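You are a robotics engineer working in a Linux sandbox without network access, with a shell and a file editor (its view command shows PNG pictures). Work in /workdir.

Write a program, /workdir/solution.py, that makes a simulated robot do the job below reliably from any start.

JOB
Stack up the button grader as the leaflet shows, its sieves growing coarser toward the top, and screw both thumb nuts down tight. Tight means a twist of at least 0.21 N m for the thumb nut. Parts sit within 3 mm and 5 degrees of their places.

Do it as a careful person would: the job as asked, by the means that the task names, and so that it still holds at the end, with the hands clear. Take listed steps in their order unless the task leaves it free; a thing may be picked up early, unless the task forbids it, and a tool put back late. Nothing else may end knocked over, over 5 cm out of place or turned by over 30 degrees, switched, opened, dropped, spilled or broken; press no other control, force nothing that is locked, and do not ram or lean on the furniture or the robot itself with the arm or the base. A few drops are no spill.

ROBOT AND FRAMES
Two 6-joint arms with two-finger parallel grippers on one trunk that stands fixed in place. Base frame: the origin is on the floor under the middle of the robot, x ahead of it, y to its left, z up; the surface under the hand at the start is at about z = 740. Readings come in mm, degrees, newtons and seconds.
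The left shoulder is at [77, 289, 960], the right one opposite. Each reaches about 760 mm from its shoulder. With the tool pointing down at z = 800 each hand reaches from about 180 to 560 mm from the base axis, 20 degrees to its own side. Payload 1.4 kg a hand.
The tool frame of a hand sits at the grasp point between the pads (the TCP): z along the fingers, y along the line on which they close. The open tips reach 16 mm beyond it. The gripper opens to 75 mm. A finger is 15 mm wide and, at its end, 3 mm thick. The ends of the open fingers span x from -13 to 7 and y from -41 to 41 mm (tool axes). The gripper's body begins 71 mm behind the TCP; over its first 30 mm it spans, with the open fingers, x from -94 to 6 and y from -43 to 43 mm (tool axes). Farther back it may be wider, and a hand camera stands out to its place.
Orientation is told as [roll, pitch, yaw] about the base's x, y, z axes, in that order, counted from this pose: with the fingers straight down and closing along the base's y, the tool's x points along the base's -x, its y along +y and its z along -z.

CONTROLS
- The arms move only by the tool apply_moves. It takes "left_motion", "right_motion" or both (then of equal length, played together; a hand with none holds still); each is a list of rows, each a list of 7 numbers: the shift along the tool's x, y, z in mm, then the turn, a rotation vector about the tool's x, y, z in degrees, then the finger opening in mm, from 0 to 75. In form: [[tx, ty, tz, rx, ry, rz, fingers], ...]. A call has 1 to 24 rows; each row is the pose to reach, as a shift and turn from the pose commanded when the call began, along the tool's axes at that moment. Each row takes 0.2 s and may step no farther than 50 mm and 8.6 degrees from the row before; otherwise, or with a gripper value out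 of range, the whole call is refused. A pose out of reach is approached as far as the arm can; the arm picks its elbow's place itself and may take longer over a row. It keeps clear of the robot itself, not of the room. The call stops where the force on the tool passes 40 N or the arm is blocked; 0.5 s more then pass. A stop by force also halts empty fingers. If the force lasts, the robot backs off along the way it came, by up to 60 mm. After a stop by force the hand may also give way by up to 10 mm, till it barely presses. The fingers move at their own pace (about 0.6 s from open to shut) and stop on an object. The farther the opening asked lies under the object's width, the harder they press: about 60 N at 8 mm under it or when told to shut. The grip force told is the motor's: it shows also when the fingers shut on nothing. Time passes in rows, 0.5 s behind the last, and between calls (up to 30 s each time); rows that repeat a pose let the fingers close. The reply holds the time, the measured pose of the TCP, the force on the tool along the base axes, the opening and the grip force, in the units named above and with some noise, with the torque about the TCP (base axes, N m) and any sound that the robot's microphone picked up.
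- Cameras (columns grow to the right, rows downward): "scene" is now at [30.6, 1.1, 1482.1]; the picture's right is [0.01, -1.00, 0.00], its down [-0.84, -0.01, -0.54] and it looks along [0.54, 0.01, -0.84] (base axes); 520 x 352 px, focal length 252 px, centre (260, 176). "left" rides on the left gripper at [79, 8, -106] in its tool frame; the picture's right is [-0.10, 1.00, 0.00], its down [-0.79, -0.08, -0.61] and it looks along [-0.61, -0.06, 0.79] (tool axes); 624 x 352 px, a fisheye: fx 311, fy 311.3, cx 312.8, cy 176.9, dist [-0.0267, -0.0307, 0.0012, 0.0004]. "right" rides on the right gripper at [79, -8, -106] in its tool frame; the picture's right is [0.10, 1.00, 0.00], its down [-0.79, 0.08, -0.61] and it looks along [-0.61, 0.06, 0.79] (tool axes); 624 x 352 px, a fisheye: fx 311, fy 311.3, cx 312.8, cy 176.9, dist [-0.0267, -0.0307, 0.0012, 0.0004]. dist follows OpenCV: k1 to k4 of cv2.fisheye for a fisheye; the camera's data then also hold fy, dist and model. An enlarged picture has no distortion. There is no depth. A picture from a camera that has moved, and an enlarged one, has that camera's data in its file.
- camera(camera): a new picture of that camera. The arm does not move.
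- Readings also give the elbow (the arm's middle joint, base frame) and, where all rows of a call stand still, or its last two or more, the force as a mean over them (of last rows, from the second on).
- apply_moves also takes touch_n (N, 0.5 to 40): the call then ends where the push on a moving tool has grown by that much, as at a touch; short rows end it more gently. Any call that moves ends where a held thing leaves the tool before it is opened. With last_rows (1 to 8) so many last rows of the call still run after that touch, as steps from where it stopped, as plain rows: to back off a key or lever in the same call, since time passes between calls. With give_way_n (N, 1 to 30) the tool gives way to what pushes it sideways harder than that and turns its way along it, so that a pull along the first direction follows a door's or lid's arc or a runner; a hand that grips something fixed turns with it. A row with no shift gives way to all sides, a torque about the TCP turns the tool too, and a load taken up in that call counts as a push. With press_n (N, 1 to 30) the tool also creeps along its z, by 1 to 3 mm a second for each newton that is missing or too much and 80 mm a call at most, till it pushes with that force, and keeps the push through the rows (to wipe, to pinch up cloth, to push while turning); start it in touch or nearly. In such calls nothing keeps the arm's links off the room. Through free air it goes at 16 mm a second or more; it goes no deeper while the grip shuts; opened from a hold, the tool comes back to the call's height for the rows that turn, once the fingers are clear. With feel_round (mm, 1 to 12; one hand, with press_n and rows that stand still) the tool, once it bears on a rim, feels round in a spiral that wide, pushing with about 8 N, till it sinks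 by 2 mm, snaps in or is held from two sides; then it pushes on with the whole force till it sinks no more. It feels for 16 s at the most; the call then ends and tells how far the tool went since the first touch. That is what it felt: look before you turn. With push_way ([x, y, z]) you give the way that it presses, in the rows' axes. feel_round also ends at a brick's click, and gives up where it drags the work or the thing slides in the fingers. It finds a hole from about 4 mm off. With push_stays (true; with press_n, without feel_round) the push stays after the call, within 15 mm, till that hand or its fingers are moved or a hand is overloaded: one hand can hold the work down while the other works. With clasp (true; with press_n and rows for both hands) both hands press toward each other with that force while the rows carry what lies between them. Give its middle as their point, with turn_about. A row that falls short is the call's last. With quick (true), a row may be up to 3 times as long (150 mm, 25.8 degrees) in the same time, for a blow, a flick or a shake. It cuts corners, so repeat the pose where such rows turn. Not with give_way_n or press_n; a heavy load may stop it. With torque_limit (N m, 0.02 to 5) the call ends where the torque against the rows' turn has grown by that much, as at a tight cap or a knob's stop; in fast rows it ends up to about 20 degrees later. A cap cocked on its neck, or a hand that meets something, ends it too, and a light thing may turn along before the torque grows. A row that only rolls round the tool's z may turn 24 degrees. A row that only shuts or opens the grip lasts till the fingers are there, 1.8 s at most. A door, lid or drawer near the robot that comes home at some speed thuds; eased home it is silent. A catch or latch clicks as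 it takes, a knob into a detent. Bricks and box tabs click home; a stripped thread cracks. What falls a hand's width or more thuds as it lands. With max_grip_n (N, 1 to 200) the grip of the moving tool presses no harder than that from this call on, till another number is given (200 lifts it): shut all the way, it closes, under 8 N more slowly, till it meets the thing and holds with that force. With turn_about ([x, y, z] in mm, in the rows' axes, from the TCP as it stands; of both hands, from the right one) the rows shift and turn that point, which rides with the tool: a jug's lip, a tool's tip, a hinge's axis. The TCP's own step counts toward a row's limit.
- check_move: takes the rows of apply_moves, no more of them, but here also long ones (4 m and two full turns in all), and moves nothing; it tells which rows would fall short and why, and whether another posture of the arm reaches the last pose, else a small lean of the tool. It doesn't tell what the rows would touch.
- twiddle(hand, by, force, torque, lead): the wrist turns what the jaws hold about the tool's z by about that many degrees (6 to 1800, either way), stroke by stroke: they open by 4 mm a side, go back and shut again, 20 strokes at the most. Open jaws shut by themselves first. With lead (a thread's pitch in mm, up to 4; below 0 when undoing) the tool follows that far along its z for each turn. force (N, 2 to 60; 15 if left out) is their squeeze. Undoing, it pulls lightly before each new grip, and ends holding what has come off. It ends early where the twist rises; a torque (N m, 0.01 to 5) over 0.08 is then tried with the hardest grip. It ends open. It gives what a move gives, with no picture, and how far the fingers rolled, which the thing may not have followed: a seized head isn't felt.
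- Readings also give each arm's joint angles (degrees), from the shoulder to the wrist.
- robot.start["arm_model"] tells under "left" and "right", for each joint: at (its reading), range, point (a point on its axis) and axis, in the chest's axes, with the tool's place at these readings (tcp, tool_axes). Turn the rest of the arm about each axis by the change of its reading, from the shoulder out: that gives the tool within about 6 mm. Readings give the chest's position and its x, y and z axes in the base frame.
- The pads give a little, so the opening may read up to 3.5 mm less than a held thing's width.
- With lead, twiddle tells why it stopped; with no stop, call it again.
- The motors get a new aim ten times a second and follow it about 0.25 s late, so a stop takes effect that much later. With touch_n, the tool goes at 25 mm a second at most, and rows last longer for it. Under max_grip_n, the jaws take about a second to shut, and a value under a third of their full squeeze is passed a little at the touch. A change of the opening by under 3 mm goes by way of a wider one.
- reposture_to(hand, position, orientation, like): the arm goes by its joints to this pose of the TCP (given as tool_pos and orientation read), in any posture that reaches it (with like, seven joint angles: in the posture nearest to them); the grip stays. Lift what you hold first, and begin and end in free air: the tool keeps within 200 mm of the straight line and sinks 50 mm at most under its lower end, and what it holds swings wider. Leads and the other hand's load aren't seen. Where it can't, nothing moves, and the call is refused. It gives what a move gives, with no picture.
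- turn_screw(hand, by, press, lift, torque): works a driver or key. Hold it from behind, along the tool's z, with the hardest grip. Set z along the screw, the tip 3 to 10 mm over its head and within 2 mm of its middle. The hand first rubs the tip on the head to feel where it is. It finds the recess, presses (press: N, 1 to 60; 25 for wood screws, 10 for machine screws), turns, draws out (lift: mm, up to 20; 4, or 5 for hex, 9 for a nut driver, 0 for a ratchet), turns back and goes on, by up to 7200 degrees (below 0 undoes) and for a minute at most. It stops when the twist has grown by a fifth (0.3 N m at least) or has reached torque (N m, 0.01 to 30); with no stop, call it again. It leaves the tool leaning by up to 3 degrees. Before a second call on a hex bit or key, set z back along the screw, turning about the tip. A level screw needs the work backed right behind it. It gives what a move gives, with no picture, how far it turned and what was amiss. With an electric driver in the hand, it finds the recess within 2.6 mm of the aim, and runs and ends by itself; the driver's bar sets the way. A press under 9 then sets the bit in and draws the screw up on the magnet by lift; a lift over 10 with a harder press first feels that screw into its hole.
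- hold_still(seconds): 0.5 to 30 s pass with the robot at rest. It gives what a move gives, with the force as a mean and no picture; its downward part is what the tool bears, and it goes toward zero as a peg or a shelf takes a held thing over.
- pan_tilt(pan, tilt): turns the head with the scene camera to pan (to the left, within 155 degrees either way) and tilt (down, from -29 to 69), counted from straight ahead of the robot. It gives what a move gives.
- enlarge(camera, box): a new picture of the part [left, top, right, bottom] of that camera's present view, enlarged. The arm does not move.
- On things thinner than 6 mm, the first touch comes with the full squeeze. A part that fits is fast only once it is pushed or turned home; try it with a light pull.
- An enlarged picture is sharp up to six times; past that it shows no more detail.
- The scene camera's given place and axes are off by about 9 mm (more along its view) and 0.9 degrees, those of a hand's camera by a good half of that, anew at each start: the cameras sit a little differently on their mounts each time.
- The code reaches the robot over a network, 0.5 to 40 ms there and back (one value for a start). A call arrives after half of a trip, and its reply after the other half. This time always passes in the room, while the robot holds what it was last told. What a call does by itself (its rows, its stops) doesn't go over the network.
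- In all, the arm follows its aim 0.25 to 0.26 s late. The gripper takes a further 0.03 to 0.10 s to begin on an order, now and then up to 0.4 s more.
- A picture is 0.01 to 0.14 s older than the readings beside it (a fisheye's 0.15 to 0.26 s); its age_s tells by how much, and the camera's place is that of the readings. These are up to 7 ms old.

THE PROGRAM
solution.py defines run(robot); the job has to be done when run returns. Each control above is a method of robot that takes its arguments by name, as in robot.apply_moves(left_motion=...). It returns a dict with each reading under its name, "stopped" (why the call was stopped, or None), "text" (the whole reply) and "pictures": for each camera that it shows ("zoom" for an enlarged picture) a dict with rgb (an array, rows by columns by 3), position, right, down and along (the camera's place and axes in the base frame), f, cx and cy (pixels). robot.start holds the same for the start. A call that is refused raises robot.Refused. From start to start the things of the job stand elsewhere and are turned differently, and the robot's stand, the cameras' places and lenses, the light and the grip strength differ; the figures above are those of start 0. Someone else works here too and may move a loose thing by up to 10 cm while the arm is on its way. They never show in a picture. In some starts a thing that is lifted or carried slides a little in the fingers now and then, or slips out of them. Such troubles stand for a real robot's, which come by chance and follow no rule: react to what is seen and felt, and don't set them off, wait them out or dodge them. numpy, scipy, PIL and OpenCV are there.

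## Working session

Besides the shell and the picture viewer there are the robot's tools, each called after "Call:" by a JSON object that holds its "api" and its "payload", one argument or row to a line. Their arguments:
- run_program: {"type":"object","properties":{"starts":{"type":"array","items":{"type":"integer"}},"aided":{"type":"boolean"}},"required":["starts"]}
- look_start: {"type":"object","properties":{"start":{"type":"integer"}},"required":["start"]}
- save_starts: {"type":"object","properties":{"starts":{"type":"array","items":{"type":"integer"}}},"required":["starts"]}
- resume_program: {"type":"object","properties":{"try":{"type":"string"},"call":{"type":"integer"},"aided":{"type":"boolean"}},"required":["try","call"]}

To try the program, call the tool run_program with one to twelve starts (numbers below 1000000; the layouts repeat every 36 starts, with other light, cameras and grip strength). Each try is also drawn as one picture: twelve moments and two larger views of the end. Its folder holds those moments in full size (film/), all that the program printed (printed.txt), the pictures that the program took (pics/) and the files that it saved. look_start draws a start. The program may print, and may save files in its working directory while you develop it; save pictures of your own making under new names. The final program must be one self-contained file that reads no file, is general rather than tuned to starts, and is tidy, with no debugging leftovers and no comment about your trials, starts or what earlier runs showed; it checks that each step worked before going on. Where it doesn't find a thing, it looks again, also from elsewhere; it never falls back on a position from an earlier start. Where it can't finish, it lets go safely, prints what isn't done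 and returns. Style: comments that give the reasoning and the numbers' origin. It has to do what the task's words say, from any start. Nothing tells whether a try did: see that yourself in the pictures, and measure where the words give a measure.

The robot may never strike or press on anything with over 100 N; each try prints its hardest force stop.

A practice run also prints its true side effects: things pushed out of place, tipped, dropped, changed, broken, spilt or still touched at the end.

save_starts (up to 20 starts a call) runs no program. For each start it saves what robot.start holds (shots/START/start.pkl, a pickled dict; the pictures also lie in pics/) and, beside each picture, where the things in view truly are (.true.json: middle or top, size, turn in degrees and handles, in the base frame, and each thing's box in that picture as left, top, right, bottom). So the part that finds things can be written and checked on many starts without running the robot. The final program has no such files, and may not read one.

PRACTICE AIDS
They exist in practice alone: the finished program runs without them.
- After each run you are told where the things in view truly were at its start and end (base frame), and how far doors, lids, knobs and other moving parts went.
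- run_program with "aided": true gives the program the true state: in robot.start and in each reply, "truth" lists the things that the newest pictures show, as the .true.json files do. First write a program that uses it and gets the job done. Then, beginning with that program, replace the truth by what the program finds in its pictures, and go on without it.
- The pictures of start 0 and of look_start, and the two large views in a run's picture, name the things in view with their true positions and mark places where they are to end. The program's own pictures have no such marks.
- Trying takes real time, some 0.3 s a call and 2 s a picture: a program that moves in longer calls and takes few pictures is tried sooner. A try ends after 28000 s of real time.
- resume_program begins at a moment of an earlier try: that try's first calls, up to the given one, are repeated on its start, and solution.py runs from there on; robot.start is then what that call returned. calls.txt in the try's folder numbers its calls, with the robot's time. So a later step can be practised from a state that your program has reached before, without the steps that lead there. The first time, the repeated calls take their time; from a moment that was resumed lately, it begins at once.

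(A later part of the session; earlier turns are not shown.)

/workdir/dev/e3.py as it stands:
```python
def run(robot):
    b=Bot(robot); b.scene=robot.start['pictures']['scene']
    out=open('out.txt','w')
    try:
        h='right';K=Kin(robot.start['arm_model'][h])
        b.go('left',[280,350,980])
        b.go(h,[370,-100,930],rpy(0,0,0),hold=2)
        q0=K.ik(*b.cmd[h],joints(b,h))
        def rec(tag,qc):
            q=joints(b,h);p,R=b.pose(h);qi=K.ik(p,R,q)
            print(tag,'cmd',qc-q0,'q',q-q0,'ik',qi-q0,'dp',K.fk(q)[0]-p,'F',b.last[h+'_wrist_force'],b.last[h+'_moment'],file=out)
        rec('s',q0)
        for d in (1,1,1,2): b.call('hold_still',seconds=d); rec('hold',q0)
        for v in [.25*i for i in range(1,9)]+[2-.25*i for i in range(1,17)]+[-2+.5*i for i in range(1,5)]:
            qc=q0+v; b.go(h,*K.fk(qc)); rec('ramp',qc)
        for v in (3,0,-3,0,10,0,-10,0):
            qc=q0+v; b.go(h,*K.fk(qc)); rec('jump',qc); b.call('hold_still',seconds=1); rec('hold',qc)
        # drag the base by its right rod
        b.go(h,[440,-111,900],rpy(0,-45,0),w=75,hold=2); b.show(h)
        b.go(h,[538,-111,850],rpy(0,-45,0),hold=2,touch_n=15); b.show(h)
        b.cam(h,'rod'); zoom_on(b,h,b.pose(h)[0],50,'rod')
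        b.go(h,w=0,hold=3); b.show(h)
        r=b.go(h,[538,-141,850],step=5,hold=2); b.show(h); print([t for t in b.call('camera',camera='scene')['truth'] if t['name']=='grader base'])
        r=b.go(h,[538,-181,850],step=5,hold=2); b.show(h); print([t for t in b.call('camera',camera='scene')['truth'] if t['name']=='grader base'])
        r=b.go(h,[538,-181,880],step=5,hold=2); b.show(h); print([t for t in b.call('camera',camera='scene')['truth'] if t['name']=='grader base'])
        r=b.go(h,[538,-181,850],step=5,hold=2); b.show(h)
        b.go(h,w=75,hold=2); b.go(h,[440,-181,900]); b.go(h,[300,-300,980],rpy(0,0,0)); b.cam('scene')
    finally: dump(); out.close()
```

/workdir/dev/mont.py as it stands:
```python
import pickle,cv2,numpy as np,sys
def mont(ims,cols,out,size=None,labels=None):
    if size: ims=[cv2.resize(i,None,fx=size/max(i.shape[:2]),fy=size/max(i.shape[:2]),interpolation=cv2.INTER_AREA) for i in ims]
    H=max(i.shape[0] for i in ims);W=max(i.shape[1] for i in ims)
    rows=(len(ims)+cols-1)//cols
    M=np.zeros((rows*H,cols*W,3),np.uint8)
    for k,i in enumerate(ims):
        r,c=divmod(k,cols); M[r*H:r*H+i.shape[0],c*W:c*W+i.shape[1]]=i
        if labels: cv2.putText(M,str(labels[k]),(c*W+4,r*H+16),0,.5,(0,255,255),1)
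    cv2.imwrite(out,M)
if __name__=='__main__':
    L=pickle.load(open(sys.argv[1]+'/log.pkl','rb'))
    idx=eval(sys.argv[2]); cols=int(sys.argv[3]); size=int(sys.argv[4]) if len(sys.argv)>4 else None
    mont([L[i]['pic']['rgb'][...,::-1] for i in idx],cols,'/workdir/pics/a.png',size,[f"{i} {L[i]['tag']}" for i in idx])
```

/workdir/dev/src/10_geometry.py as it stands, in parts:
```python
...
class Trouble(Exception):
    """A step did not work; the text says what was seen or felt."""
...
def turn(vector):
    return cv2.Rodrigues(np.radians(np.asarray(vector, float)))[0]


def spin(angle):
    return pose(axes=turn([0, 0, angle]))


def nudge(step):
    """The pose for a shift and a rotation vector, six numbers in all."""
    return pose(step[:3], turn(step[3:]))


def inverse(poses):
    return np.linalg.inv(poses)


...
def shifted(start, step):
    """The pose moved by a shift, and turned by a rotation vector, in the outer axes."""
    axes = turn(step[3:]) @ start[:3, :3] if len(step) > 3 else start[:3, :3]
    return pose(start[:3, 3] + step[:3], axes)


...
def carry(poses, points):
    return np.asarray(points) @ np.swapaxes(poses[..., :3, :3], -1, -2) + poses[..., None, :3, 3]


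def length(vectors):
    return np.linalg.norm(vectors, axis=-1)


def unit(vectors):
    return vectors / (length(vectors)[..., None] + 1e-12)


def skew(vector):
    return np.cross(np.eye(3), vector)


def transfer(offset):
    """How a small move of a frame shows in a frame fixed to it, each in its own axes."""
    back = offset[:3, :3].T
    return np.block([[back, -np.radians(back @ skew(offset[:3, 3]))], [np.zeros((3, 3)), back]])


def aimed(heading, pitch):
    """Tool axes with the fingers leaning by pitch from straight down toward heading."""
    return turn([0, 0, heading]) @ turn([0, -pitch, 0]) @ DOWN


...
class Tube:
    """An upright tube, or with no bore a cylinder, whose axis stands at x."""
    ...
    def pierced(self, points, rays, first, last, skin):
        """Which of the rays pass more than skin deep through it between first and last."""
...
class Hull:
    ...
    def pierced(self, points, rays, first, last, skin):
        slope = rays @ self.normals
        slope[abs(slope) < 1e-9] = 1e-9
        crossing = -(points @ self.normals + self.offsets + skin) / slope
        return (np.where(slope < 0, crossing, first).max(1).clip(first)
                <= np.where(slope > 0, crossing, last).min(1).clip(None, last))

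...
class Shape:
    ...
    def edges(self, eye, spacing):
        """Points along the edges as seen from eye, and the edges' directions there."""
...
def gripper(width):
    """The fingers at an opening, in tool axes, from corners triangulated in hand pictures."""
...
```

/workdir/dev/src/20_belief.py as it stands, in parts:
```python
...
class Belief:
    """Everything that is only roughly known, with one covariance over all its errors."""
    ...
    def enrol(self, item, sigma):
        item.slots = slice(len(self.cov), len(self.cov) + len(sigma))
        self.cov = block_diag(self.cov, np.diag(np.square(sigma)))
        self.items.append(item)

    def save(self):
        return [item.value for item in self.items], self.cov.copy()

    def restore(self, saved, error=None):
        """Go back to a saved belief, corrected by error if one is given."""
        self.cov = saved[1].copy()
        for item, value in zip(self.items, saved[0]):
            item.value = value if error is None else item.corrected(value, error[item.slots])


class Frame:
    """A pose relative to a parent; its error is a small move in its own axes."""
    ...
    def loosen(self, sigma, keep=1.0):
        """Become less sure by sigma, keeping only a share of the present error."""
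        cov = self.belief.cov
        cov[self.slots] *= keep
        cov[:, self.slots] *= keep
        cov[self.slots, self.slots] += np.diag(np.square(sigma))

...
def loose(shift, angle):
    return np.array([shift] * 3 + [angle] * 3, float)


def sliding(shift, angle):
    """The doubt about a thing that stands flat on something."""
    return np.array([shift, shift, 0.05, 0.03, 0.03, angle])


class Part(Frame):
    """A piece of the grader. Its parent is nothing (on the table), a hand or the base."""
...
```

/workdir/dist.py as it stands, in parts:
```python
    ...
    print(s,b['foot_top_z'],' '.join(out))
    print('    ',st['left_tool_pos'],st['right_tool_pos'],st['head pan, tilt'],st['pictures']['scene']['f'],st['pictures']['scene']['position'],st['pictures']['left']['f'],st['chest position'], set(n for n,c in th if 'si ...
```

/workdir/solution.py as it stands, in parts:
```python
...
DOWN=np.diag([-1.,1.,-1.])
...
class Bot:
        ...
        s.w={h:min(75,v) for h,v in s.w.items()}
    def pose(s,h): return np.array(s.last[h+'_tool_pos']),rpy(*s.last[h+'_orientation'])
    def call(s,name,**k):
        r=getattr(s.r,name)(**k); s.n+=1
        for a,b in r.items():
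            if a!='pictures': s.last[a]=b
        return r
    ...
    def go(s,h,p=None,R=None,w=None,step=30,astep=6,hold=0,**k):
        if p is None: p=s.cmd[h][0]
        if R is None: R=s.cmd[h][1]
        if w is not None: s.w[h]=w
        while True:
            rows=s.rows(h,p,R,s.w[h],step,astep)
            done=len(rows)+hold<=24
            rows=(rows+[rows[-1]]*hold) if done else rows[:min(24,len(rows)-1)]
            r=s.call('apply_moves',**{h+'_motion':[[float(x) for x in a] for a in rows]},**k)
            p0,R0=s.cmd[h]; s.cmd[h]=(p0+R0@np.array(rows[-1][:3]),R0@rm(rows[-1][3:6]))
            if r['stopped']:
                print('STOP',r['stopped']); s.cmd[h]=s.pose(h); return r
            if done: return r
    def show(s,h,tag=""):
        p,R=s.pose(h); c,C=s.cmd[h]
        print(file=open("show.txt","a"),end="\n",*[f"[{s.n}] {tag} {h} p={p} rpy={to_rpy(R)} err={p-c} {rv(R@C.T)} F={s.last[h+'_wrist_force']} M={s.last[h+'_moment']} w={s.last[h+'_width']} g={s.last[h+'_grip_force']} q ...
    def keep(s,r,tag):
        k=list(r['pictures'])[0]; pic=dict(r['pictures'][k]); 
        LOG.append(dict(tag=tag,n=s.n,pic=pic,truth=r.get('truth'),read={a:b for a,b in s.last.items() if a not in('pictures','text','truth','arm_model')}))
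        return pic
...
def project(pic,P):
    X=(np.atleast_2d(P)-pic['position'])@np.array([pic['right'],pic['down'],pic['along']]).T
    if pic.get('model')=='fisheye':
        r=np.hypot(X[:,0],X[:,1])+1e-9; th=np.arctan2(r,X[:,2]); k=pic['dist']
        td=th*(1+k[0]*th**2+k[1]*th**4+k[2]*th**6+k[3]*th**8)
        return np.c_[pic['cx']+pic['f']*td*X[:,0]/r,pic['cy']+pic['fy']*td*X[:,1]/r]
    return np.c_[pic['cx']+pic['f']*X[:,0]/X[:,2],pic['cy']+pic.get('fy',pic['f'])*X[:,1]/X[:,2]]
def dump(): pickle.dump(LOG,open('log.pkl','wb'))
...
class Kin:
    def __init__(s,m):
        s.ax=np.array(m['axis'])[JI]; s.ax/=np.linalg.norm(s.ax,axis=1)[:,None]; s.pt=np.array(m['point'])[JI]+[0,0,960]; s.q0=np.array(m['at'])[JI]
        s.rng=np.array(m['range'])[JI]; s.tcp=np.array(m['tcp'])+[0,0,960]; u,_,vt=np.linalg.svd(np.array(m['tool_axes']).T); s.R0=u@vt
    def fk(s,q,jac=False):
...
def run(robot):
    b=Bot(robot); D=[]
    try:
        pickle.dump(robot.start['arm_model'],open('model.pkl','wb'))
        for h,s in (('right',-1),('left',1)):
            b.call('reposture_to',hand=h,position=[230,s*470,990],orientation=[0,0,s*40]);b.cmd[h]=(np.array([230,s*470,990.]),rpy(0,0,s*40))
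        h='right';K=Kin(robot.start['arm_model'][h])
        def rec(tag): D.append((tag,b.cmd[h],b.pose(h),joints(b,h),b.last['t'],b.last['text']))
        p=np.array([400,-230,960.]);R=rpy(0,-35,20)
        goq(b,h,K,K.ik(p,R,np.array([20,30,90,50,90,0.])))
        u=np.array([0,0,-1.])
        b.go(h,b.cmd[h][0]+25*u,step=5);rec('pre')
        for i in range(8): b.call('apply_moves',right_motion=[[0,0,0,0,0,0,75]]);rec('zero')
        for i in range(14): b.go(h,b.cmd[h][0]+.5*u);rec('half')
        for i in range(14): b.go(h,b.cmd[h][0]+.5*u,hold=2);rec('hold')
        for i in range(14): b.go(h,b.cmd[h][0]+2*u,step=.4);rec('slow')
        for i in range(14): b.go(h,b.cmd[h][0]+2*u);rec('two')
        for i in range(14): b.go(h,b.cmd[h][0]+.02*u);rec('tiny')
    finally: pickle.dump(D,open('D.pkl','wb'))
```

```bash
cd /workdir/dev/src
cat > 30_eyes.py <<'EOF'


# ------------------------------------------------------------------------------------ seeing

# A pixel is (log red/green, log blue/green, log brightness) less the same for the table's wood,
# which cancels each camera's cast and gain. A paint is a line in that space from its lit to its
# shaded look, with a radius; the values were read off pictures of the parts.
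PAINTS = {'pink': ((0.35, 0.5, 0.1), (0.95, 0.85, -0.8), 0.25),
          'purple': ((0, 0.65, 0), (0.03, 1, -0.8), 0.2),
          'teal': ((-0.55, 0.12, -0.1), (-1.3, 0.05, -0.8), 0.17),
          'orange': ((0.12, -0.38, 0.2), (0.45, -0.9, -0.6), 0.18),
          'brass': ((0, -0.5, 0.3), (0.1, -0.8, -0.7), 0.2),
          'grey': ((-0.2, 0.25, 0.6), (-0.2, 0.25, -0.5), 0.12),
          'white': ((-0.18, 0.23, 0.7), (-0.17, 0.22, 0), 0.11),
          'dark': ((-0.08, 0.13, -1), (-0.15, 0.22, -1.8), 0.14),
          'green': ((-0.38, 0.19, -0.2), (-0.26, 0.09, -0.95), 0.14),
          'wood': ((-0.03, 0.03, 0.3), (0.03, -0.03, -0.5), 0.1)}
GOOD_FIT = 0.5      # share of an outline on edges: true fits give about 0.8, false ones under 0.3

# The table is mapped in cells of 2 mm over all that the hands can reach.
CELL = 2.0
GRID = np.stack(np.meshgrid(np.arange(160, 800, CELL), np.arange(-540, 540, CELL),
                            indexing='ij'), axis=-1)


def camera_pose(picture):
    left, _, right = np.linalg.svd(np.c_[picture['right'], picture['down'], picture['along']])
    return pose(picture['position'], left @ right)


def sample(layer, pixels, blend=cv2.INTER_LINEAR, border=cv2.BORDER_REPLICATE):
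    pixels = pixels.astype(np.float32)
    return cv2.remap(layer, pixels[..., 0], pixels[..., 1], blend, borderMode=border)


class Camera(Frame):
    def __init__(self, belief, name, picture, parent, value, sigma):
        super().__init__(belief, parent, value, sigma)
        self.name, self.wood = name, None
        self.focal, self.centre = picture['f'], np.array([picture['cx'], picture['cy']])
        self.size = np.array(picture['rgb'].shape[1::-1])
        self.fisheye = picture.get('model') == 'fisheye'

    def box(self, points):
        """The part of the plain picture that holds the points, at most six times enlarged."""
        local = carry(inverse(self.pose()), points)
        off_axis = np.arctan2(length(local[:, :2]), local[:, 2]).clip(0, 1.2)
        radius = self.focal * (off_axis if self.fisheye else np.tan(off_axis))
        pixels = (self.centre + unit(local[:, :2]) * radius[:, None]).clip(0, self.size)
        half = np.maximum(np.ptp(pixels, axis=0), self.size / 6) / 2
        if self.fisheye:        # comes back square anyway
            half = np.minimum(half.max(), [200, 176])
        middle = ((pixels.min(0) + pixels.max(0)) / 2).clip(half, self.size - half)
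        return [float(value) for value in (*(middle - half), *(middle + half))]


class Sight:
    """One enlarged, and so undistorted, picture."""

    def __init__(self, picture, camera):
        self.camera, self.focal = camera, picture['f']
        self.centre = np.array([picture['cx'], picture['cy']]) - 0.5
        self.image = cv2.GaussianBlur(picture['rgb'].astype(np.float32), (0, 0), 0.8)
        self.size = np.array(self.image.shape[1::-1])
        log = np.log(self.image + 12)
        tone = np.dstack([log[..., 0] - log[..., 1], log[..., 2] - log[..., 1], log.mean(-1)])
        if camera.wood is None:
            camera.wood = self.find_wood(tone[::4, ::4].reshape(-1, 3))
        self.tone, self.layers = tone - camera.wood, {}

    @staticmethod
    def find_wood(tones):
        """Close in on the commonest tone near that of pale wood under white light."""
        wood = np.float32([0.2, -0.28, 4.9])
        for radius in (0.2, 0.14, 0.1, 0.07):
            near = (length(tones[:, :2] - wood[:2]) < radius) & (tones[:, 2] > 4.2)
            if near.mean() > 0.05:
                wood = np.median(tones[near], axis=0)
        return wood

    def painted(self, colour):
        """From 0 to 1, how well each pixel matches a paint; brightness counts a third."""
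        if colour not in self.layers:
            lit, shaded, radius = PAINTS[colour]
            weight = np.float32([1, 1, 0.35])
            tone = (self.tone - np.float32(lit)) * weight
            line = (np.float32(shaded) - np.float32(lit)) * weight
            along = np.clip(tone @ line / (line @ line), 0, 1)
            self.layers[colour] = np.clip(1.5 - length(tone - along[..., None] * line) / radius,
                                          0, 1)
        return self.layers[colour]

    def pixels(self, local):
        return self.centre + self.focal * local[..., :2] / np.maximum(local[..., 2:], 1e-3)

    def from_above(self, colour, height):
        """A paint's matches laid out on the table's grid, for things of that height."""
        points = np.dstack([GRID, np.full(GRID.shape[:2], TABLE + height)])
        pixels = self.pixels(carry(inverse(self.camera.pose()), points)).clip(-9, 2000)
        return sample(self.painted(colour), pixels, border=cv2.BORDER_CONSTANT)


class Outline:
    """Where a picture should show a thing's edges, and how they move with the thing."""

    def __init__(self, sight, thing, scene):
        self.sight, self.thing, shape = sight, thing, thing.shape
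        place = thing.pose()
        self.seen = inverse(sight.camera.pose()) @ place
        eye = inverse(self.seen)[:3, 3]
        self.scale = sight.focal / length(eye)                  # pixels to the mm
        points, ways = shape.edges(eye, max(9 / self.scale, 1.0))
        rays = eye - points
        side = unit(np.cross(ways, rays))
        outward = (pierced(shape.painted, points - 0.3 * side, rays, -9, 9, 0).astype(int)
                   - pierced(shape.painted, points + 0.3 * side, rays, -9, 9, 0))
        side[outward < 0] *= -1
        local = carry(self.seen, points)
        pixels = sight.pixels(local)
        keep = (local[:, 2] > 30) & ((pixels > 3) & (pixels < sight.size - 4)).all(1)
        keep &= ~pierced(shape.solids, points, rays, 0, 1, 0.25)
        for other, other_place in scene:
            if other is not thing and keep.any():
                keep[keep] = ~self.hidden(points[keep], eye, other, inverse(other_place) @ place)
        self.border = outward[keep] != 0                        # paint on one side only
        self.in_view = self.border.sum() / max(1, (outward != 0).sum())
        across = (side[keep] @ self.seen[:3, :3].T)[:, :2]
        self.pixels, self.normals = pixels[keep], unit(across)
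        gain = sight.focal / (local[keep, 2] * length(across))
        # Columns: the thing's six moves, then a swelling of its border by glare and blur.
        self.slopes = np.c_[gain[:, None] * side[keep],
                            gain[:, None] * np.radians(np.cross(points, side))[keep], self.border]

    @staticmethod
    def hidden(points, eye, other, into):
        points, eye = carry(into, points), carry(into, [eye])[0]
        rays, shape = eye - points, other.shape
        if isinstance(other, Part):
            if not Tube(0, shape.radius, 0, shape.height).pierced(points, rays, 0, 1, 0).any():
                return np.zeros(len(points), bool)
            return pierced(shape.solids, points, rays, 0, 1, 0.25)
        return pierced(shape.solids, points, rays, 0, 1, -1.5)  # fingers are known less well

    def search(self, reach):
        """Find the picture's edge near each point: its offset and how much to trust it.

        From far off only a step out of the thing's paint counts; from close by any edge does.
        """
        steps = np.arange(-reach - 3, reach + 3.01, 0.5)
        lines = self.pixels[:, None] + steps[:, None] * self.normals[:, None]
        tones = sample(self.sight.image, lines, cv2.INTER_CUBIC)
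        paint = sample(self.sight.painted(self.thing.shape.colour), lines)
        slope = length(tones[:, 7:-3] - tones[:, 3:-7]) / 2
        middle, steps = slope[:, 1:-1], steps[6:-6]
        peak = (middle >= slope[:, :-2]) & (middle > slope[:, 2:]) & (middle > 1.5)
        step_out, close = np.clip(paint[:, 1:-11] - paint[:, 11:-1], 0, 1), reach <= 3
        strength = peak * middle / (middle + 5) * np.where(self.border[:, None],
                                                           step_out + 0.15 * close, 0.4 * close)
        rows = np.arange(len(lines))
        best = (strength * np.exp(-(steps / reach) ** 2)).argmax(1)
        before, top, after = (slope[rows, best + k] for k in range(3))
        self.trust = strength[rows, best]
        self.offsets = steps[best] + np.clip(
            0.25 * (before - after) / np.minimum(before - 2 * top + after, -1e-6), -0.5, 0.5)
        self.inside = paint[:, :paint.shape[1] // 2].max(1)

    def score(self):
        """The share of the border that lies on an edge with the right paint inside."""
        self.search(2)
        hit = (self.trust > 0) & (abs(self.offsets) < 1.4) & (self.inside > 0.25)
        return hit[self.border].mean() if self.border.any() else 0.0

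    def contrast(self, reach):
        """For every shift of up to reach quarter-size pixels: paint inside less paint outside."""
        small = cv2.resize(self.sight.painted(self.thing.shape.colour), None, fx=0.25, fy=0.25,
                           interpolation=cv2.INTER_AREA)
        small = np.pad(small, reach + 4, mode='edge')
        total = np.zeros((2 * reach + 1,) * 2)
        for sign in (1, -1):
            spots = (self.pixels - sign * 7 * self.normals)[self.border]
            for x, y in ((spots + 0.5) // 4 + 4).astype(int):
                total += sign * small[y:y + 2 * reach + 1, x:x + 2 * reach + 1]
        return total


class Eyes:
    """Takes pictures and corrects the belief by them."""

    def __init__(self, robot, belief, parts):
        self.robot, self.belief, self.parts = robot, belief, parts
        self.grippers = []

    def shoot(self, camera, points):
        reply = self.robot.enlarge(camera=camera.name, box=camera.box(points))
        return Sight(reply['pictures']['zoom'], camera)

    @staticmethod
    def around(parts, margin):
        """The corners of a box about each part."""
        corners = []
        for part in parts:
            x, y = part.shape.radius + margin, (16 if part.shape is BAR else 0) + margin
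            y = y if part.shape is BAR else x
            corners.append(carry(part.pose(), list(itertools.product(
                (-x, x), (-y, y), (-margin / 2, part.shape.height + margin / 2)))))
        return np.vstack(corners)

    def outlines(self, sight, things):
        scene = [(other, other.pose()) for other in self.parts if other.known]
        scene += [(hand, hand.pose()) for hand in self.grippers]
        return [Outline(sight, thing, scene) for thing in things]

    def doubt(self, sight, outlines):
        """How the belief's errors move each thing before the camera, and the covariance of that.

        To it comes what no belief explains: shapes true to a tenth of a millimetre, and borders
        that swell or shrink by some tenths of a pixel.
        """
        camera = sight.camera.jacobian()
        link = np.vstack([np.r_[line.thing.jacobian() - transfer(line.seen) @ camera,
                                np.zeros((1, camera.shape[1]))] for line in outlines])
        noise = np.concatenate([np.r_[loose(0.08, 0.1), math.hypot(0.4, 0.12 * line.scale)]
                                for line in outlines])
        return link, link @ self.belief.cov @ link.T + np.diag(noise ** 2)

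    def absorb(self, sight, things):
        """An iterated Kalman update by the things' edges; gives each thing's score."""
        belief, unsure = self.belief, 1.0
        saved, error = belief.save(), np.zeros(len(self.belief.cov))
        for round_ in range(10):
            outlines = [line for line in self.outlines(sight, things) if line.border.any()]
            if not outlines:
                belief.restore(saved)
                return dict.fromkeys(things, 0.0)
            link, spread = self.doubt(sight, outlines)
            slopes = block_diag(*(line.slopes for line in outlines))
            owner = np.repeat(np.arange(len(outlines)), [len(line.pixels) for line in outlines])
            blur = np.sqrt(((slopes @ spread) * slopes).sum(1))
            blur = np.array([np.quantile(blur[owner == k], 0.9) for k in range(len(outlines))])
            reach = np.maximum(2, np.clip(3 * blur, 3, 30) * unsure).round()
            if round_ == 0 and blur.min() > 5:
                # Too unsure to tell edges apart: first slide all outlines together.
                cells = int(min(3.5 * blur.max(), 160) / 4)
                total = sum(line.contrast(cells) for line in outlines)
                slide = 4 * (np.array(np.unravel_index(total.argmax(), total.shape))[::-1] - cells)
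                offsets = np.concatenate([line.normals @ slide for line in outlines])
                trust, reach = np.ones(len(offsets)), np.full(len(outlines), 200.0)
            else:
                for line, far in zip(outlines, reach):
                    line.search(far)
                offsets = np.concatenate([line.offsets for line in outlines])
                trust = np.concatenate([line.trust for line in outlines])
                unsure *= 0.64
            prior, moves = -link @ error, np.zeros(len(spread))
            for narrow in (1.2, 0.6, 0.36, 0.24, 0.2):      # outliers count less and less
                miss = (offsets - slopes @ moves) / np.maximum(0.8, narrow * reach[owner])
                weight = trust / (1 + miss ** 2) ** 2 / np.clip(0.15 * reach[owner], 0.5, 8) ** 2
                facts = slopes.T @ (weight[:, None] * slopes)
                blend = np.linalg.inv(np.eye(len(spread)) + facts @ spread)
                pull = blend @ (slopes.T @ (weight * offsets) - facts @ prior)
                moves = prior + spread @ pull
            error = saved[1] @ link.T @ pull
            belief.restore(saved, error)
            if round_ >= 2 and reach.max() <= 2 and abs(slopes @ moves).mean() < 0.3:
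                break
        cov = belief.cov - belief.cov @ link.T @ blend @ facts @ link @ belief.cov
        belief.cov = (cov + cov.T) / 2
        return {line.thing: line.score() for line in self.outlines(sight, things)}

    def recover(self, sight, part):
        """Fit a part afresh that is not quite where it should be; keep the fit if it is good."""
        saved = self.belief.save()
        for shift, angle in ((3, 3), (12, 8)):
            part.loosen(sliding(shift, angle) if part.parent is None else loose(shift / 2, angle))
            if self.absorb(sight, [part])[part] >= GOOD_FIT:
                return True
            self.belief.restore(saved)
        return False

    def study(self, sight, wanted=(), extra=()):
        """Fit all that a picture shows well enough; tells whether the wanted parts fitted."""
        shown = {line.thing: line for line in
                 self.outlines(sight, [part for part in self.parts if part.known])
                 if line.border.sum() >= 10 and (line.in_view > 0.2 or line.thing in wanted)}
        things, saved = [*shown, *extra], self.belief.save()
        scores = self.absorb(sight, things)
        fitted = [thing for thing in things if scores[thing] >= GOOD_FIT]
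        if len(fitted) < len(things):
            self.belief.restore(saved)
            self.absorb(sight, fitted)
        for part, line in shown.items():
            if part not in fitted and (part in wanted or line.in_view > 0.6):
                if self.recover(sight, part):
                    fitted.append(part)
                elif part.parent is None and line.in_view > 0.6:
                    line.search(3)
                    part.known = line.inside[line.border].mean() > 0.3    # else it has gone
        return all(thing in fitted for thing in (*wanted, *extra))

    @staticmethod
    def stencil(shape, yaw):
        """A part's painted top and a strip around it, as weights on the table's grid."""
        span = np.arange(-62, 63) * CELL
        spots = np.stack(np.meshgrid(span, span, [0], indexing='ij'), -1)[:, :, 0]
        top = shape.painted[0]
        spots = spots @ turn([0, 0, yaw]) + [0, 0, 11.95 if isinstance(top, Hull) else 0]
        if isinstance(top, Hull):
            out = (spots @ top.normals + top.offsets)[..., abs(top.normals[2]) < 0.5].max(-1)
        else:
            out = length(spots) - top.radius
        inner = (out < 0) & (out > (-8 if shape.height == 31 and shape.colour != 'grey' else -99))
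        outer = (out > 6) & (out < 16)
        return np.float32(inner / inner.sum()), np.float32(outer / outer.sum())

    def candidates(self, part, sights):
        """The likeliest places for a part that no known part takes up, best first."""
        shape = part.shape
        height = {BASE: 13, LID: 10, NUT: 17}.get(shape, shape.height)

        def layer(colour, z):
            return np.max([sight.from_above(colour, z) for sight in sights], axis=0)
        paint = layer(shape.colour, height)
        yaws = range(0, 180, 10) if shape in (BASE, BAR) else [0]
        match = np.array([cv2.filter2D(paint, -1, np.subtract(*self.stencil(shape, yaw)))
                          for yaw in yaws])
        if shape is LID:        # its black knob tells it from the pan
            match = (match + np.minimum(match, cv2.blur(layer('dark', 24), (7, 7)))) / 2
        for other in self.parts:
            if other.known and other.pose()[2, 3] < TABLE + 5:
                match[:, footprint(other) < min(shape.radius, 16) - 6] = 0
        for _ in range(4):
            k, i, j = np.unravel_index(match.argmax(), match.shape)
            if match[k, i, j] < 0.15:
                return
            yield pose([*GRID[i, j], TABLE]) @ spin(yaws[k])
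            match[:, length(GRID - GRID[i, j]) < 25] = 0

    def find(self, part, sights):
        """Try the likely places of a part, each in a close picture of its own."""
        saved = self.belief.save()
        for place in self.candidates(part, sights):
            part.put(None, place, sliding(6, 6))
            sight = self.shoot(sights[0].camera, self.around([part], 25))
            if self.absorb(sight, [part])[part] >= GOOD_FIT:
                part.known = True
                return
            self.belief.restore(saved)


def footprint(part, place=None, points=GRID):
    """How far spots on the table lie outside the part's ground plan."""
    place = part.pose() if place is None else place
    local = (points - place[:2, 3]) @ place[:2, :2]
    if part.shape in (BASE, BAR):
        over = abs(local) - ([85, 57.5] if part.shape is BASE else [83, 16])
        return length(over.clip(0)) + over.max(-1).clip(None, 0)
    return length(local) - part.shape.radius
EOF
cat > 40_arm.py <<'EOF'


# ---------------------------------------------------------------------------------- the arms

JOINTS = [0, 1, 3, 4, 5, 6]     # of the seven readings, the third is no joint
# Measured per joint, shoulder to wrist: stiffness (N m a degree), how far the command must lead
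# before the joint gives, half the play between motor and link (degrees), and the droop in
# degrees for each 100 mm of lever that the gripper's weight has.
STIFFNESS = np.radians([80, 80, 80, 5, 5, 5])
FRICTION = np.array([0.25, 0.75, 0.55, 0.45, 0.58, 0.4])
PLAY = np.array([0.15, 0.04, 0.025, 0.06, 0.08, 0.04])
DROOP = np.array([0, 0.14, -0.1, 0.5, 0.8, 0])
SLIGHT = np.array([0.02, 0.02, 0.025, 0.05, 0.06, 0.15])    # turns worth 0.2 mm at the fingers
EASY = np.array([0, 30, 90, 30, 90, 0.0])                   # mid-range posture, elbow up


class Chain:
    """The arm as its readings have it, for many postures at once."""

    def __init__(self, model, chest):
        self.axes = unit(np.array(model['axis'])[JOINTS])
        self.points = np.array(model['point'])[JOINTS] + chest
        self.zero, self.limits = np.array(model['at'])[JOINTS], np.array(model['range'])[JOINTS].T
        left, _, right = np.linalg.svd(np.array(model['tool_axes']).T)
        self.tool = pose(np.add(model['tcp'], chest), left @ right)
        self.screws = np.zeros((6, 4, 4))
        for screw, axis, point in zip(self.screws, self.axes, self.points):
            screw[:3, :3], screw[:3, 3] = skew(axis), np.cross(point, axis)

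    def forward(self, angles):
        """The tool's pose, and how it shifts and turns for a degree of each joint."""
        swing = np.radians(angles - self.zero)[..., None, None]
        steps = (np.eye(4) + np.sin(swing) * self.screws
                 + (1 - np.cos(swing)) * (self.screws @ self.screws))
        for k in range(1, 6):
            steps[..., k, :, :] = steps[..., k - 1, :, :] @ steps[..., k, :, :]
        tool = steps[..., 5, :, :] @ self.tool
        axes = (steps[..., :3, :3] @ self.axes[..., None])[..., 0]
        arms = tool[..., None, :3, 3] - carry(steps, self.points[:, None])[..., 0, :]
        return tool, np.swapaxes(np.concatenate([np.radians(np.cross(axes, arms)), axes], -1),
                                 -1, -2)

    def solve(self, goals, seed=None):
        """Joint angles for each pose by damped Newton steps; NaN where there are none."""
        angles = np.tile(EASY if seed is None else seed, (len(goals), 1))
        if seed is None:
            wrist = carry(goals, [[-44, 0, -168]])[:, 0] - self.points[0]
            angles[:, 0] = np.degrees(np.arctan2(wrist[:, 1], wrist[:, 0]))
        busy = np.arange(len(goals))
        for _ in range(30):
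            tool, slopes = self.forward(angles[busy])
            miss, back = gap(tool, goals[busy]), np.swapaxes(slopes, 1, 2)
            step = np.linalg.solve(back @ slopes + 1e-3 * np.eye(6), back @ miss[..., None])[..., 0]
            step *= np.minimum(1, 20 / (abs(step).max(1, keepdims=True) + 1e-9))
            # Under 16 degrees the elbow would flip over.
            angles[busy] = np.maximum(angles[busy] + step, [-400, -400, 16, -400, 1, -400])
            busy = busy[abs(miss).max(1) > 2e-3]
            if not len(busy):
                break
        angles[busy] = np.nan
        return angles

    def strain(self, angles):
        """A cost for postures near the joints' ends, a straight elbow or a folded wrist."""
        room = np.minimum(angles - self.limits[0], self.limits[1] - angles).min(-1)
        room = np.minimum(room, angles[..., 2] - 24)
        cost = (np.exp((12 - room.clip(0)) / 6) + ((angles[..., 4] - 90) / 55) ** 4
                + ((angles[..., 4] - 90) / 80) ** 2)
        return np.where(room > 6, cost, np.inf)


class Links:
    """The true end of an arm: its base sits askew, and its joints are offset, loose and droop.

    The spreads are those found by comparing hand pictures of the table with the readings.
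    """

    def __init__(self, belief, chain):
        self.chain, self.shoulder = chain, pose(chain.points[0])
        self.root = Frame(belief, None, self.shoulder @ nudge([0, 0, -2, 0, -0.9, 0]),
                          [9, 9, 3, 0.35, 0.5, 0.35])
        self.value = np.r_[np.zeros(6), PLAY, DROOP]
        belief.enrol(self, np.r_[0.8, 0.8, 0.8, 2.2, 2.2, 2.2, 0.01 + PLAY / 3,
                                 0, 0.1, 0.2, 0.35, 0.2, 0])
        self.motors, self.slack = chain.zero.copy(), np.zeros(6)

    @staticmethod
    def corrected(value, error):
        return value + error

    def play(self):
        return np.maximum(self.value[6:12], 0.005)

    def follow(self, motors):
        """A motor that turns back first crosses the play: slack runs from -1 to 1."""
        self.slack = np.clip(self.slack + (motors - self.motors) / self.play(), -1, 1)
        self.motors = motors

    def levers(self, angles):
        """The lever of the gripper's weight on each joint, in 100 mm."""
        tool, slopes = self.chain.forward(angles)
        weight = (tool[..., :3, :3] @ [-44, 0, -110])[..., None]
        rise = (np.degrees(slopes[..., 2, :]) + slopes[..., 3, :] * weight[..., 1, :]
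                - slopes[..., 4, :] * weight[..., 0, :])
        return -rise / 100

    def bend(self, angles):
        return self.value[:6] + self.value[12:] * self.levers(angles)

    def angles(self):
        return self.motors + self.bend(self.motors) - self.value[6:12] * self.slack

    def footing(self):
        return self.root.pose() @ inverse(self.shoulder)

    def pose(self):
        return self.footing() @ self.chain.forward(self.angles())[0]

    def jacobian(self):
        tool, slopes = self.chain.forward(self.angles())
        slopes = np.kron(np.eye(2), tool[:3, :3].T) @ slopes
        result = transfer(inverse(self.shoulder) @ tool) @ self.root.jacobian()
        result[:, self.slots] += np.c_[slopes, -slopes * self.slack,
                                       slopes * self.levers(self.motors)]
        return result


def tool_reading(reply, name):
    axes = Rotation.from_euler('xyz', reply[name + '_orientation'], degrees=True).as_matrix()
    return pose(reply[name + '_tool_pos'], axes @ DOWN)


def line_between(start, end, pace):
    """Poses on a straight way, at most pace mm apart, that ease in at the end."""
    step = gap(start, end)
    far = max(length(step[:3]), 4 * length(step[3:]))       # 4 mm count as much as a degree
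    marks, stride = [far], 2.0
    while marks[-1] > stride + 1:
        marks.append(marks[-1] - stride)
        stride = min(pace, 2.5 * stride)
    return [shifted(start, step * mark / (far + 1e-9)) for mark in reversed(marks)]


class Arm:
    """One arm with its gripper and camera. Goals are true poses of the fingers."""

    WANDER = loose(0.5, 0.1)    # what the model of Links leaves unexplained between postures

    def __init__(self, robot, belief, name):
        self.robot, self.name, self.side = robot, name, 1 if name == 'left' else -1
        start = robot.start
        self.chain = Chain(start['arm_model'][name], start['chest position'])
        self.links = Links(belief, self.chain)
        self.wander = Frame(belief, self.links, np.eye(4), self.WANDER)
        self.hand = Frame(belief, self.wander, np.eye(4), loose(0.7, 0.25))
        self.command, picture = tool_reading(start, name), start['pictures'][name]
        self.camera = Camera(belief, name, picture, self.wander,
                             inverse(self.command) @ camera_pose(picture), loose(3.5, 0.45))
        self.opening, self.width = 75.0, 75.0
        self.hand.shape, self.held = gripper(75.0), None
        # A joint that last moved one way needs the lead middle + way * friction to go on. Both
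        # change with the posture, so a small filter for each joint learns them as it moves.
        self.way, self.lead = np.ones(6), np.c_[np.zeros(6), FRICTION]
        self.lead_cov = np.tile(np.diag([0.3, 0.1]) ** 2, (6, 1, 1))
        self.parked = False

    def pose(self):
        return self.hand.pose()

    def call(self, control, **arguments):
        reply = getattr(self.robot, control)(**arguments)
        # The pose is read more finely than the joint angles, so they are worked out from it.
        motors = np.array(reply[self.name + '_joint angles'])[JOINTS]
        exact = self.chain.solve(tool_reading(reply, self.name)[None], motors)[0]
        motors = exact if abs(exact - motors).max() < 0.5 else motors
        travel = length(motors - self.links.motors)
        self.links.follow(motors)
        keep = math.exp(-travel / 40)
        self.wander.value = nudge(keep * gap(np.eye(4), self.wander.value))
        self.wander.loosen(self.WANDER * math.sqrt(1.01 - keep ** 2), keep)
        self.lead_cov += np.diag([0.25, 0.06]) ** 2 * min(travel / 40 + 0.01, 1)
        width = reply[self.name + '_width']
        if abs(width - self.width) > 0.4:
            self.hand.shape = gripper(max(width, 0.0))
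        self.width, self.reply = width, reply
        return reply

    def reposture(self, goal, like):
        """Go by the joints to a pose as read. After it the commanded pose is known for sure."""
        angles = Rotation.from_matrix(goal[:3, :3] @ DOWN).as_euler('xyz', degrees=True)
        before = self.links.motors
        self.call('reposture_to', hand=self.name, position=goal[:3, 3].tolist(),
                  orientation=angles.tolist(), like=np.insert(like, 2, 0).tolist())
        moved = self.links.motors - before
        self.command, self.way = goal, np.where(abs(moved) > SLIGHT, np.sign(moved), self.way)

    def play_rows(self, commands, **limits):
        """Send commanded poses, in as many calls as it takes."""
        self.parked = False
        for first in range(0, len(commands), 24):
            batch = commands[first:first + 24]
            rows = np.c_[gap(np.eye(4), inverse(self.command) @ batch), [self.opening] * len(batch)]
            reply = self.call('apply_moves', **{self.name + '_motion': rows.tolist()}, **limits)
            self.command = batch[-1]
            if reply['stopped']:
                self.command = tool_reading(reply, self.name)
                try:
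                    self.reposture(self.command, self.links.motors)
                except self.robot.Refused:
                    pass
                raise Trouble(f"the {self.name} arm stopped: {reply['stopped']}")

    def grip(self, opening, force=None):
        self.opening = float(opening)
        self.play_rows(self.command[None], **({'max_grip_n': force} if force else {}))

    def angles_for(self, goals):
        tip = inverse(self.wander.value @ self.hand.value)
        return self.chain.solve(inverse(self.links.footing()) @ np.array(goals) @ tip)

    def give(self, angles, force, torque):
        """How far the joints yield when the hand bears its load and pushes through its middle."""
        tool, slopes = self.chain.forward(angles)
        force, middle = np.array(force, float), np.zeros(3)
        if self.held:
            force[2] += WEIGHTS[self.held.shape.radius]
            middle = carry(self.held.value, [[0, 0, self.held.shape.height / 2]])[0]
        moment = np.cross(tool[..., :3, :3] @ middle, force) / 1000 + [0, 0, torque]
        return (np.degrees(force @ slopes[..., :3, :]) / 1000
                + (moment[..., None] * slopes[..., 3:, :]).sum(-2)) / STIFFNESS

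    def drive(self, path, force=(0, 0, 0), torque=0.0, free=True):
        """Follow true poses, one a row. Only moves through free air teach about the friction."""
        angles = self.angles_for(path)
        if not np.isfinite(angles).all():
            raise Trouble(f'a pose is out of the {self.name} arm\'s reach')
        anchor, ways = self.links.angles(), []
        for posture in angles:
            change = posture - anchor
            self.way = np.where(change * self.way < -SLIGHT, -self.way, self.way)
            pressing = change * self.way > 0
            anchor = np.where(pressing, posture, anchor)
            ways.append(self.way)
        give = self.give(angles, force, torque)
        aims = (angles - self.links.bend(angles) + give + self.lead[:, 0]
                + np.array(ways) * (self.lead[:, 1] + self.links.play()))
        aims = aims.clip(self.chain.limits[0] + 0.5, self.chain.limits[1] - 0.5)
        commands = [self.command]
        for command in self.chain.forward(aims)[0]:
            last, step = commands[-1], gap(commands[-1], command)
            count = int(max(length(step[:3]) / 45, length(step[3:]) / 8)) + 1    # a row's limits
            commands += [shifted(last, step * k / count) for k in range(1, count + 1)]
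        self.play_rows(np.array(commands[1:]))
        if free:
            self.learn(aims[-1] - give[-1] - self.links.motors, pressing)

    def learn(self, leads, pressing):
        for k in np.flatnonzero(pressing):
            row, cov = np.array([1, self.way[k]]), self.lead_cov[k]
            gain = cov @ row / (row @ cov @ row + (2 * SLIGHT[k]) ** 2)
            self.lead[k] += gain * np.clip(leads[k] - row @ self.lead[k], -2.5, 2.5)
            self.lead_cov[k] = cov - np.outer(gain, row @ cov)
        self.lead[:, 1] = self.lead[:, 1].clip(FRICTION / 2, FRICTION * 1.6)

    def go(self, goal, pace=15.0, **how):
        self.drive(line_between(self.pose(), goal, pace), **how)

    def settle(self, goal, within=0.5, tries=6):
        """Close in on a pose in free air; gives the miss that is left."""
        for attempt in range(tries + 1):
            miss = gap(self.pose(), goal)
            if attempt == tries or (length(miss[:3]) < within and length(miss[3:]) < within):
                return miss
            self.go(goal, 8.0)

    def park(self):
        """Beside the table, where the arm hides nothing from the scene camera."""
        if not self.parked:
            goal = pose([230, 470 * self.side, 990], aimed(40 * self.side, 0))
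            self.reposture(goal, self.chain.solve(goal[None])[0])
            self.parked = True
EOF
cat > 50_tmp.py <<'EOF'

WEIGHTS = {50: 0.5, 85: 1.0, 11: 0.05, 16: 0.3}


class Job:
    def __init__(self, robot):
        self.robot, self.belief = robot, Belief()
        self.base = Part(self.belief, 'base', BASE)
        self.stack = [Part(self.belief, *entry) for entry in STACK]
        self.parts = [self.base, *self.stack]
        self.arms = [Arm(robot, self.belief, name) for name in ('left', 'right')]
        self.eyes = Eyes(robot, self.belief, self.parts)
        self.eyes.grippers = [arm.hand for arm in self.arms]

    def survey(self):
        return [self.eyes.shoot(self.scene, [(x + a, y + b, TABLE) for a in (-170, 170) for b in (-200, 200)])
                for x in (340, 620) for y in (0, -330, 330)]

    def do(self):
        for arm in self.arms:
            arm.park()
        self.robot.pan_tilt(pan=0, tilt=60)
        picture = self.robot.camera(camera='scene')['pictures']['scene']
        self.scene = Camera(self.belief, 'scene', picture, None, camera_pose(picture), [6, 6, 10, .7, .7, .7])
        sights = self.survey()
        for part in sorted(self.parts, key=lambda p: (p.shape is not LID, -p.shape.radius)):
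            self.eyes.find(part, sights)
        NOTE('found', [p.name for p in self.parts if not p.known]); TRUTH(self)
        for arm in self.arms:
            s = arm.side
            for (x, y, heading, pitch, width) in ((330, 190, -10, 0, 75), (400, 80, -60, 15, 40), (400, 230, 20, 25, 15), (330, 30, -30, -10, 60)):
                arm.opening = width
                arm.go(pose([x, s * y, 960], aimed(s * heading, pitch)), 30)
                arm.call('hold_still', seconds=0.5)
                cam = arm.camera.pose()
                sight = self.eyes.shoot(arm.camera, carry(cam, [(-.62, -.62, 1), (.62, .62, 1)]))
                self.eyes.study(sight, extra=[arm.hand])
                TRUTH(self)
            arm.park()


def run(robot):
    Job(robot).do()
EOF
cat > ../harness.py <<'EOF'


# ============================== development harness (never part of the final program)
import os, pickle, time, traceback, sys
np.set_printoptions(precision=2, suppress=True, linewidth=200)
class H: pass
H.n = 0; H.log = []; H.truth = None; H.pic = 0; H.out = None; H.t = 0; H.job = None; H.dir = '.'
def NOTE(*a):
    if H.out is None: H.out = open(H.dir + '/notes.txt', 'w')
    print(f'[{H.n} {H.t:.0f}s]', *[round(float(x), 2) if isinstance(x, (float, np.floating)) else x for x in a], file=H.out, flush=True)
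TN = {'base': 'grader base', 'lid': 'grader lid'}
def TRUTH(job, only=None):
    if not H.truth: return
    out = []
    for p in job.parts:
        if not p.known or (only and p not in only): continue
        c = carry(p.pose(), [[0, 0, p.shape.height / 2]])[0]
        ts = [t for t in H.truth if t['name'] == TN.get(p.name, p.name)]
        if not ts: continue
        t = min(ts, key=lambda t: length(np.array(t['centre']) - c)); d = c - t['centre']
        out.append(f"{p.name[:4]}({d[0]:.1f},{d[1]:.1f},{d[2]:.1f}" + (f" t{t['tilt']}" if t.get('tilt') else '') + ')')
    NOTE('  err', ' '.join(out))
class Spy:
    def __init__(s, robot): s.r = robot; s.start = robot.start; s.Refused = robot.Refused
    def __getattr__(s, name):
        if name.startswith('__') or name == 'r': raise AttributeError(name)
        def f(**k):
            try: r = getattr(s.r, name)(**k)
            except s.r.Refused as e:
                H.n += 1; NOTE('REFUSED', name, e); H.log.append((name, k, str(e))); raise
            H.n += 1; H.t = r.get('t', H.t)
            if r.get('truth'): H.truth = r['truth']
            if 'pictures' in r and r['pictures']:
                H.rgb = list(r['pictures'].values())[0]['rgb']; H.pic += 1
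            for ln in r.get('text', '').split('\n'):
                if name not in ('enlarge', 'camera') and not ln.startswith(('t:', 'left_', 'right_', 'chest', 'head pan', 'left joints', 'right joints')) and ln.strip(): NOTE('  TEXT', ln[:300])
            H.log.append((name, k, r)); return r
        return f
_absorb = Eyes.absorb
def absorb(self, sight, things):
    sc = _absorb(self, sight, things)
    sight.count = getattr(sight, 'count', 0) + 1
    NOTE(f'  fit p{H.pic}.{sight.count} {sight.camera.name} f={sight.focal:.0f}', ' '.join(f"{getattr(t, 'name', 'hand')[:4]}={v:.2f}" for t, v in sc.items()))
    im = np.clip(sight.image, 0, 255).astype(np.uint8)[..., ::-1].copy()
    for l in self.outlines(sight, things):
        if not len(l.pixels): continue
        l.search(2)
        for u, b, t, o in zip(l.pixels, l.border, l.trust, l.offsets):
            cv2.circle(im, (int(u[0] * 16), int(u[1] * 16)), 20, ((0, 255, 0) if b else (255, 255, 0)) if t > 0 and abs(o) < 1.4 else (0, 0, 255), -1, cv2.LINE_AA, 4)
    os.makedirs(H.dir + '/fit', exist_ok=True); cv2.imwrite(f'{H.dir}/fit/{H.pic}.{sight.count}.jpg', im)
    return sc
Eyes.absorb = absorb
_run = run
def run(robot):
    t0 = time.process_time()
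    try: _run(Spy(robot))
    except Exception: NOTE(traceback.format_exc()); print(traceback.format_exc()[-600:])
    finally:
        NOTE('cpu', time.process_time() - t0, 'pictures', H.pic)
        if H.dir == '.': pickle.dump((robot.start, H.log), open('log.pkl', 'wb'))
EOF
cat > ../build.sh <<'EOF'
#!/bin/sh
cd /workdir; cat dev/src/*.py > dev/core.py
if [ "$1" = final ]; then cp dev/core.py solution.py; else cat dev/core.py dev/harness.py $1 > solution.py; fi
python3 -c "import ast;ast.parse(open('/workdir/solution.py').read())" && wc -l solution.py
EOF
chmod +x ../build.sh; ../build.sh
cat > ../replay.py <<'EOF'
import sys,pickle,os,shutil
sys.path.insert(0,'/workdir')
import solution as S
class Done(BaseException): pass
class Fake:
    class Refused(Exception): pass
    def __init__(s,d): s.start,s.log=pickle.load(open(d+'/log.pkl','rb'));s.i=0
    def __getattr__(s,name):
        def f(**k):
            if s.i>=len(s.log) or s.log[s.i][0]!=name: print('replay ends at',s.i,name); raise Done()
            r=s.log[s.i][2];s.i+=1
            if isinstance(r,str): raise s.Refused(r)
            return r
        return f
if __name__=='__main__':
    S.H.dir='/workdir/pics/replay';shutil.rmtree(S.H.dir,ignore_errors=True);os.makedirs(S.H.dir)
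    try: S.run(Fake(sys.argv[1]))
    except Done: pass
EOF
cat > ../fits.py <<'EOF'
import sys,cv2
from mont import mont
d=sys.argv[1];ids=sys.argv[2].split(',');cols=int(sys.argv[3]);size=int(sys.argv[4]) if len(sys.argv)>4 else None
mont([cv2.imread(f"{d}/fit/{i if '.' in i else i+'.1'}.jpg") for i in ids],cols,'/workdir/pics/a.png',size,ids)
EOF
cd /workdir; python3 - <<'EOF'
import pickle,numpy as np,solution as S,time
class R:
    start=pickle.load(open('shots/0/start.pkl','rb'))
j=S.Job(R());a=j.arms[1]
print(a.pose(),a.camera.value)
g=np.array([S.pose([330,-190,960],S.aimed(h,p)) for h in range(-180,180,10) for p in range(0,60,10)])
t=time.time();q=a.angles_for(g);print(time.time()-t,np.isfinite(a.chain.strain(q)).reshape(36,6).T*1)
J=a.camera.jacobian();sv=j.belief.save();p0=a.camera.pose()
e=np.random.randn(len(j.belief.cov))*.01;j.belief.restore(sv,e);print(S.gap(np.eye(4),S.inverse(p0)@a.camera.pose()),J@e)
print(a.links.levers(a.links.motors))
EOF
```

```text
1080 solution.py
[[  -1.     -0.      0.03  291.7 ]
 [  -0.      1.     -0.   -166.55]
 [  -0.03   -0.     -1.   1001.38]
 [   0.      0.      0.      1.  ]] [[   0.1    -0.79   -0.61   78.65]
 [   1.      0.08    0.06   -7.63]
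 [   0.     -0.61    0.79 -106.42]
 [   0.      0.      0.      1.  ]]
0.01431727409362793 [[0 0 0 0 0 0 0 0 0 1 1 1 1 1 1 1 1 1 1 1 1 1 1 1 1 1 1 1 1 1 1 1 1 0 0 0]
 [0 0 0 0 0 0 0 0 0 1 1 1 1 1 1 1 1 1 1 1 1 1 1 1 1 1 1 1 1 1 1 1 0 0 0 0]
 [0 0 0 0 0 0 0 0 0 0 1 1 1 1 1 1 1 1 1 1 1 1 1 1 1 1 1 1 1 1 1 0 0 0 0 0]
 [0 0 0 0 0 0 0 0 0 0 0 1 1 1 1 1 1 1 1 1 1 1 1 1 1 1 1 1 1 1 1 0 0 0 0 0]
 [0 0 0 0 0 0 0 0 0 0 0 0 1 1 1 1 1 1 1 1 1 1 1 1 1 1 1 1 1 1 0 0 0 0 0 0]
 [0 0 0 0 0 0 0 0 0 0 0 0 1 1 1 1 1 1 1 1 1 1 1 1 1 1 1 1 1 0 0 0 0 0 0 0]]
[ 0.13  0.17 -0.02 -0.06  0.01  0.  ] [ 0.13  0.17 -0.02 -0.06  0.01  0.  ]
[-0.    2.85  2.53  0.02 -0.01  0.  ]
```

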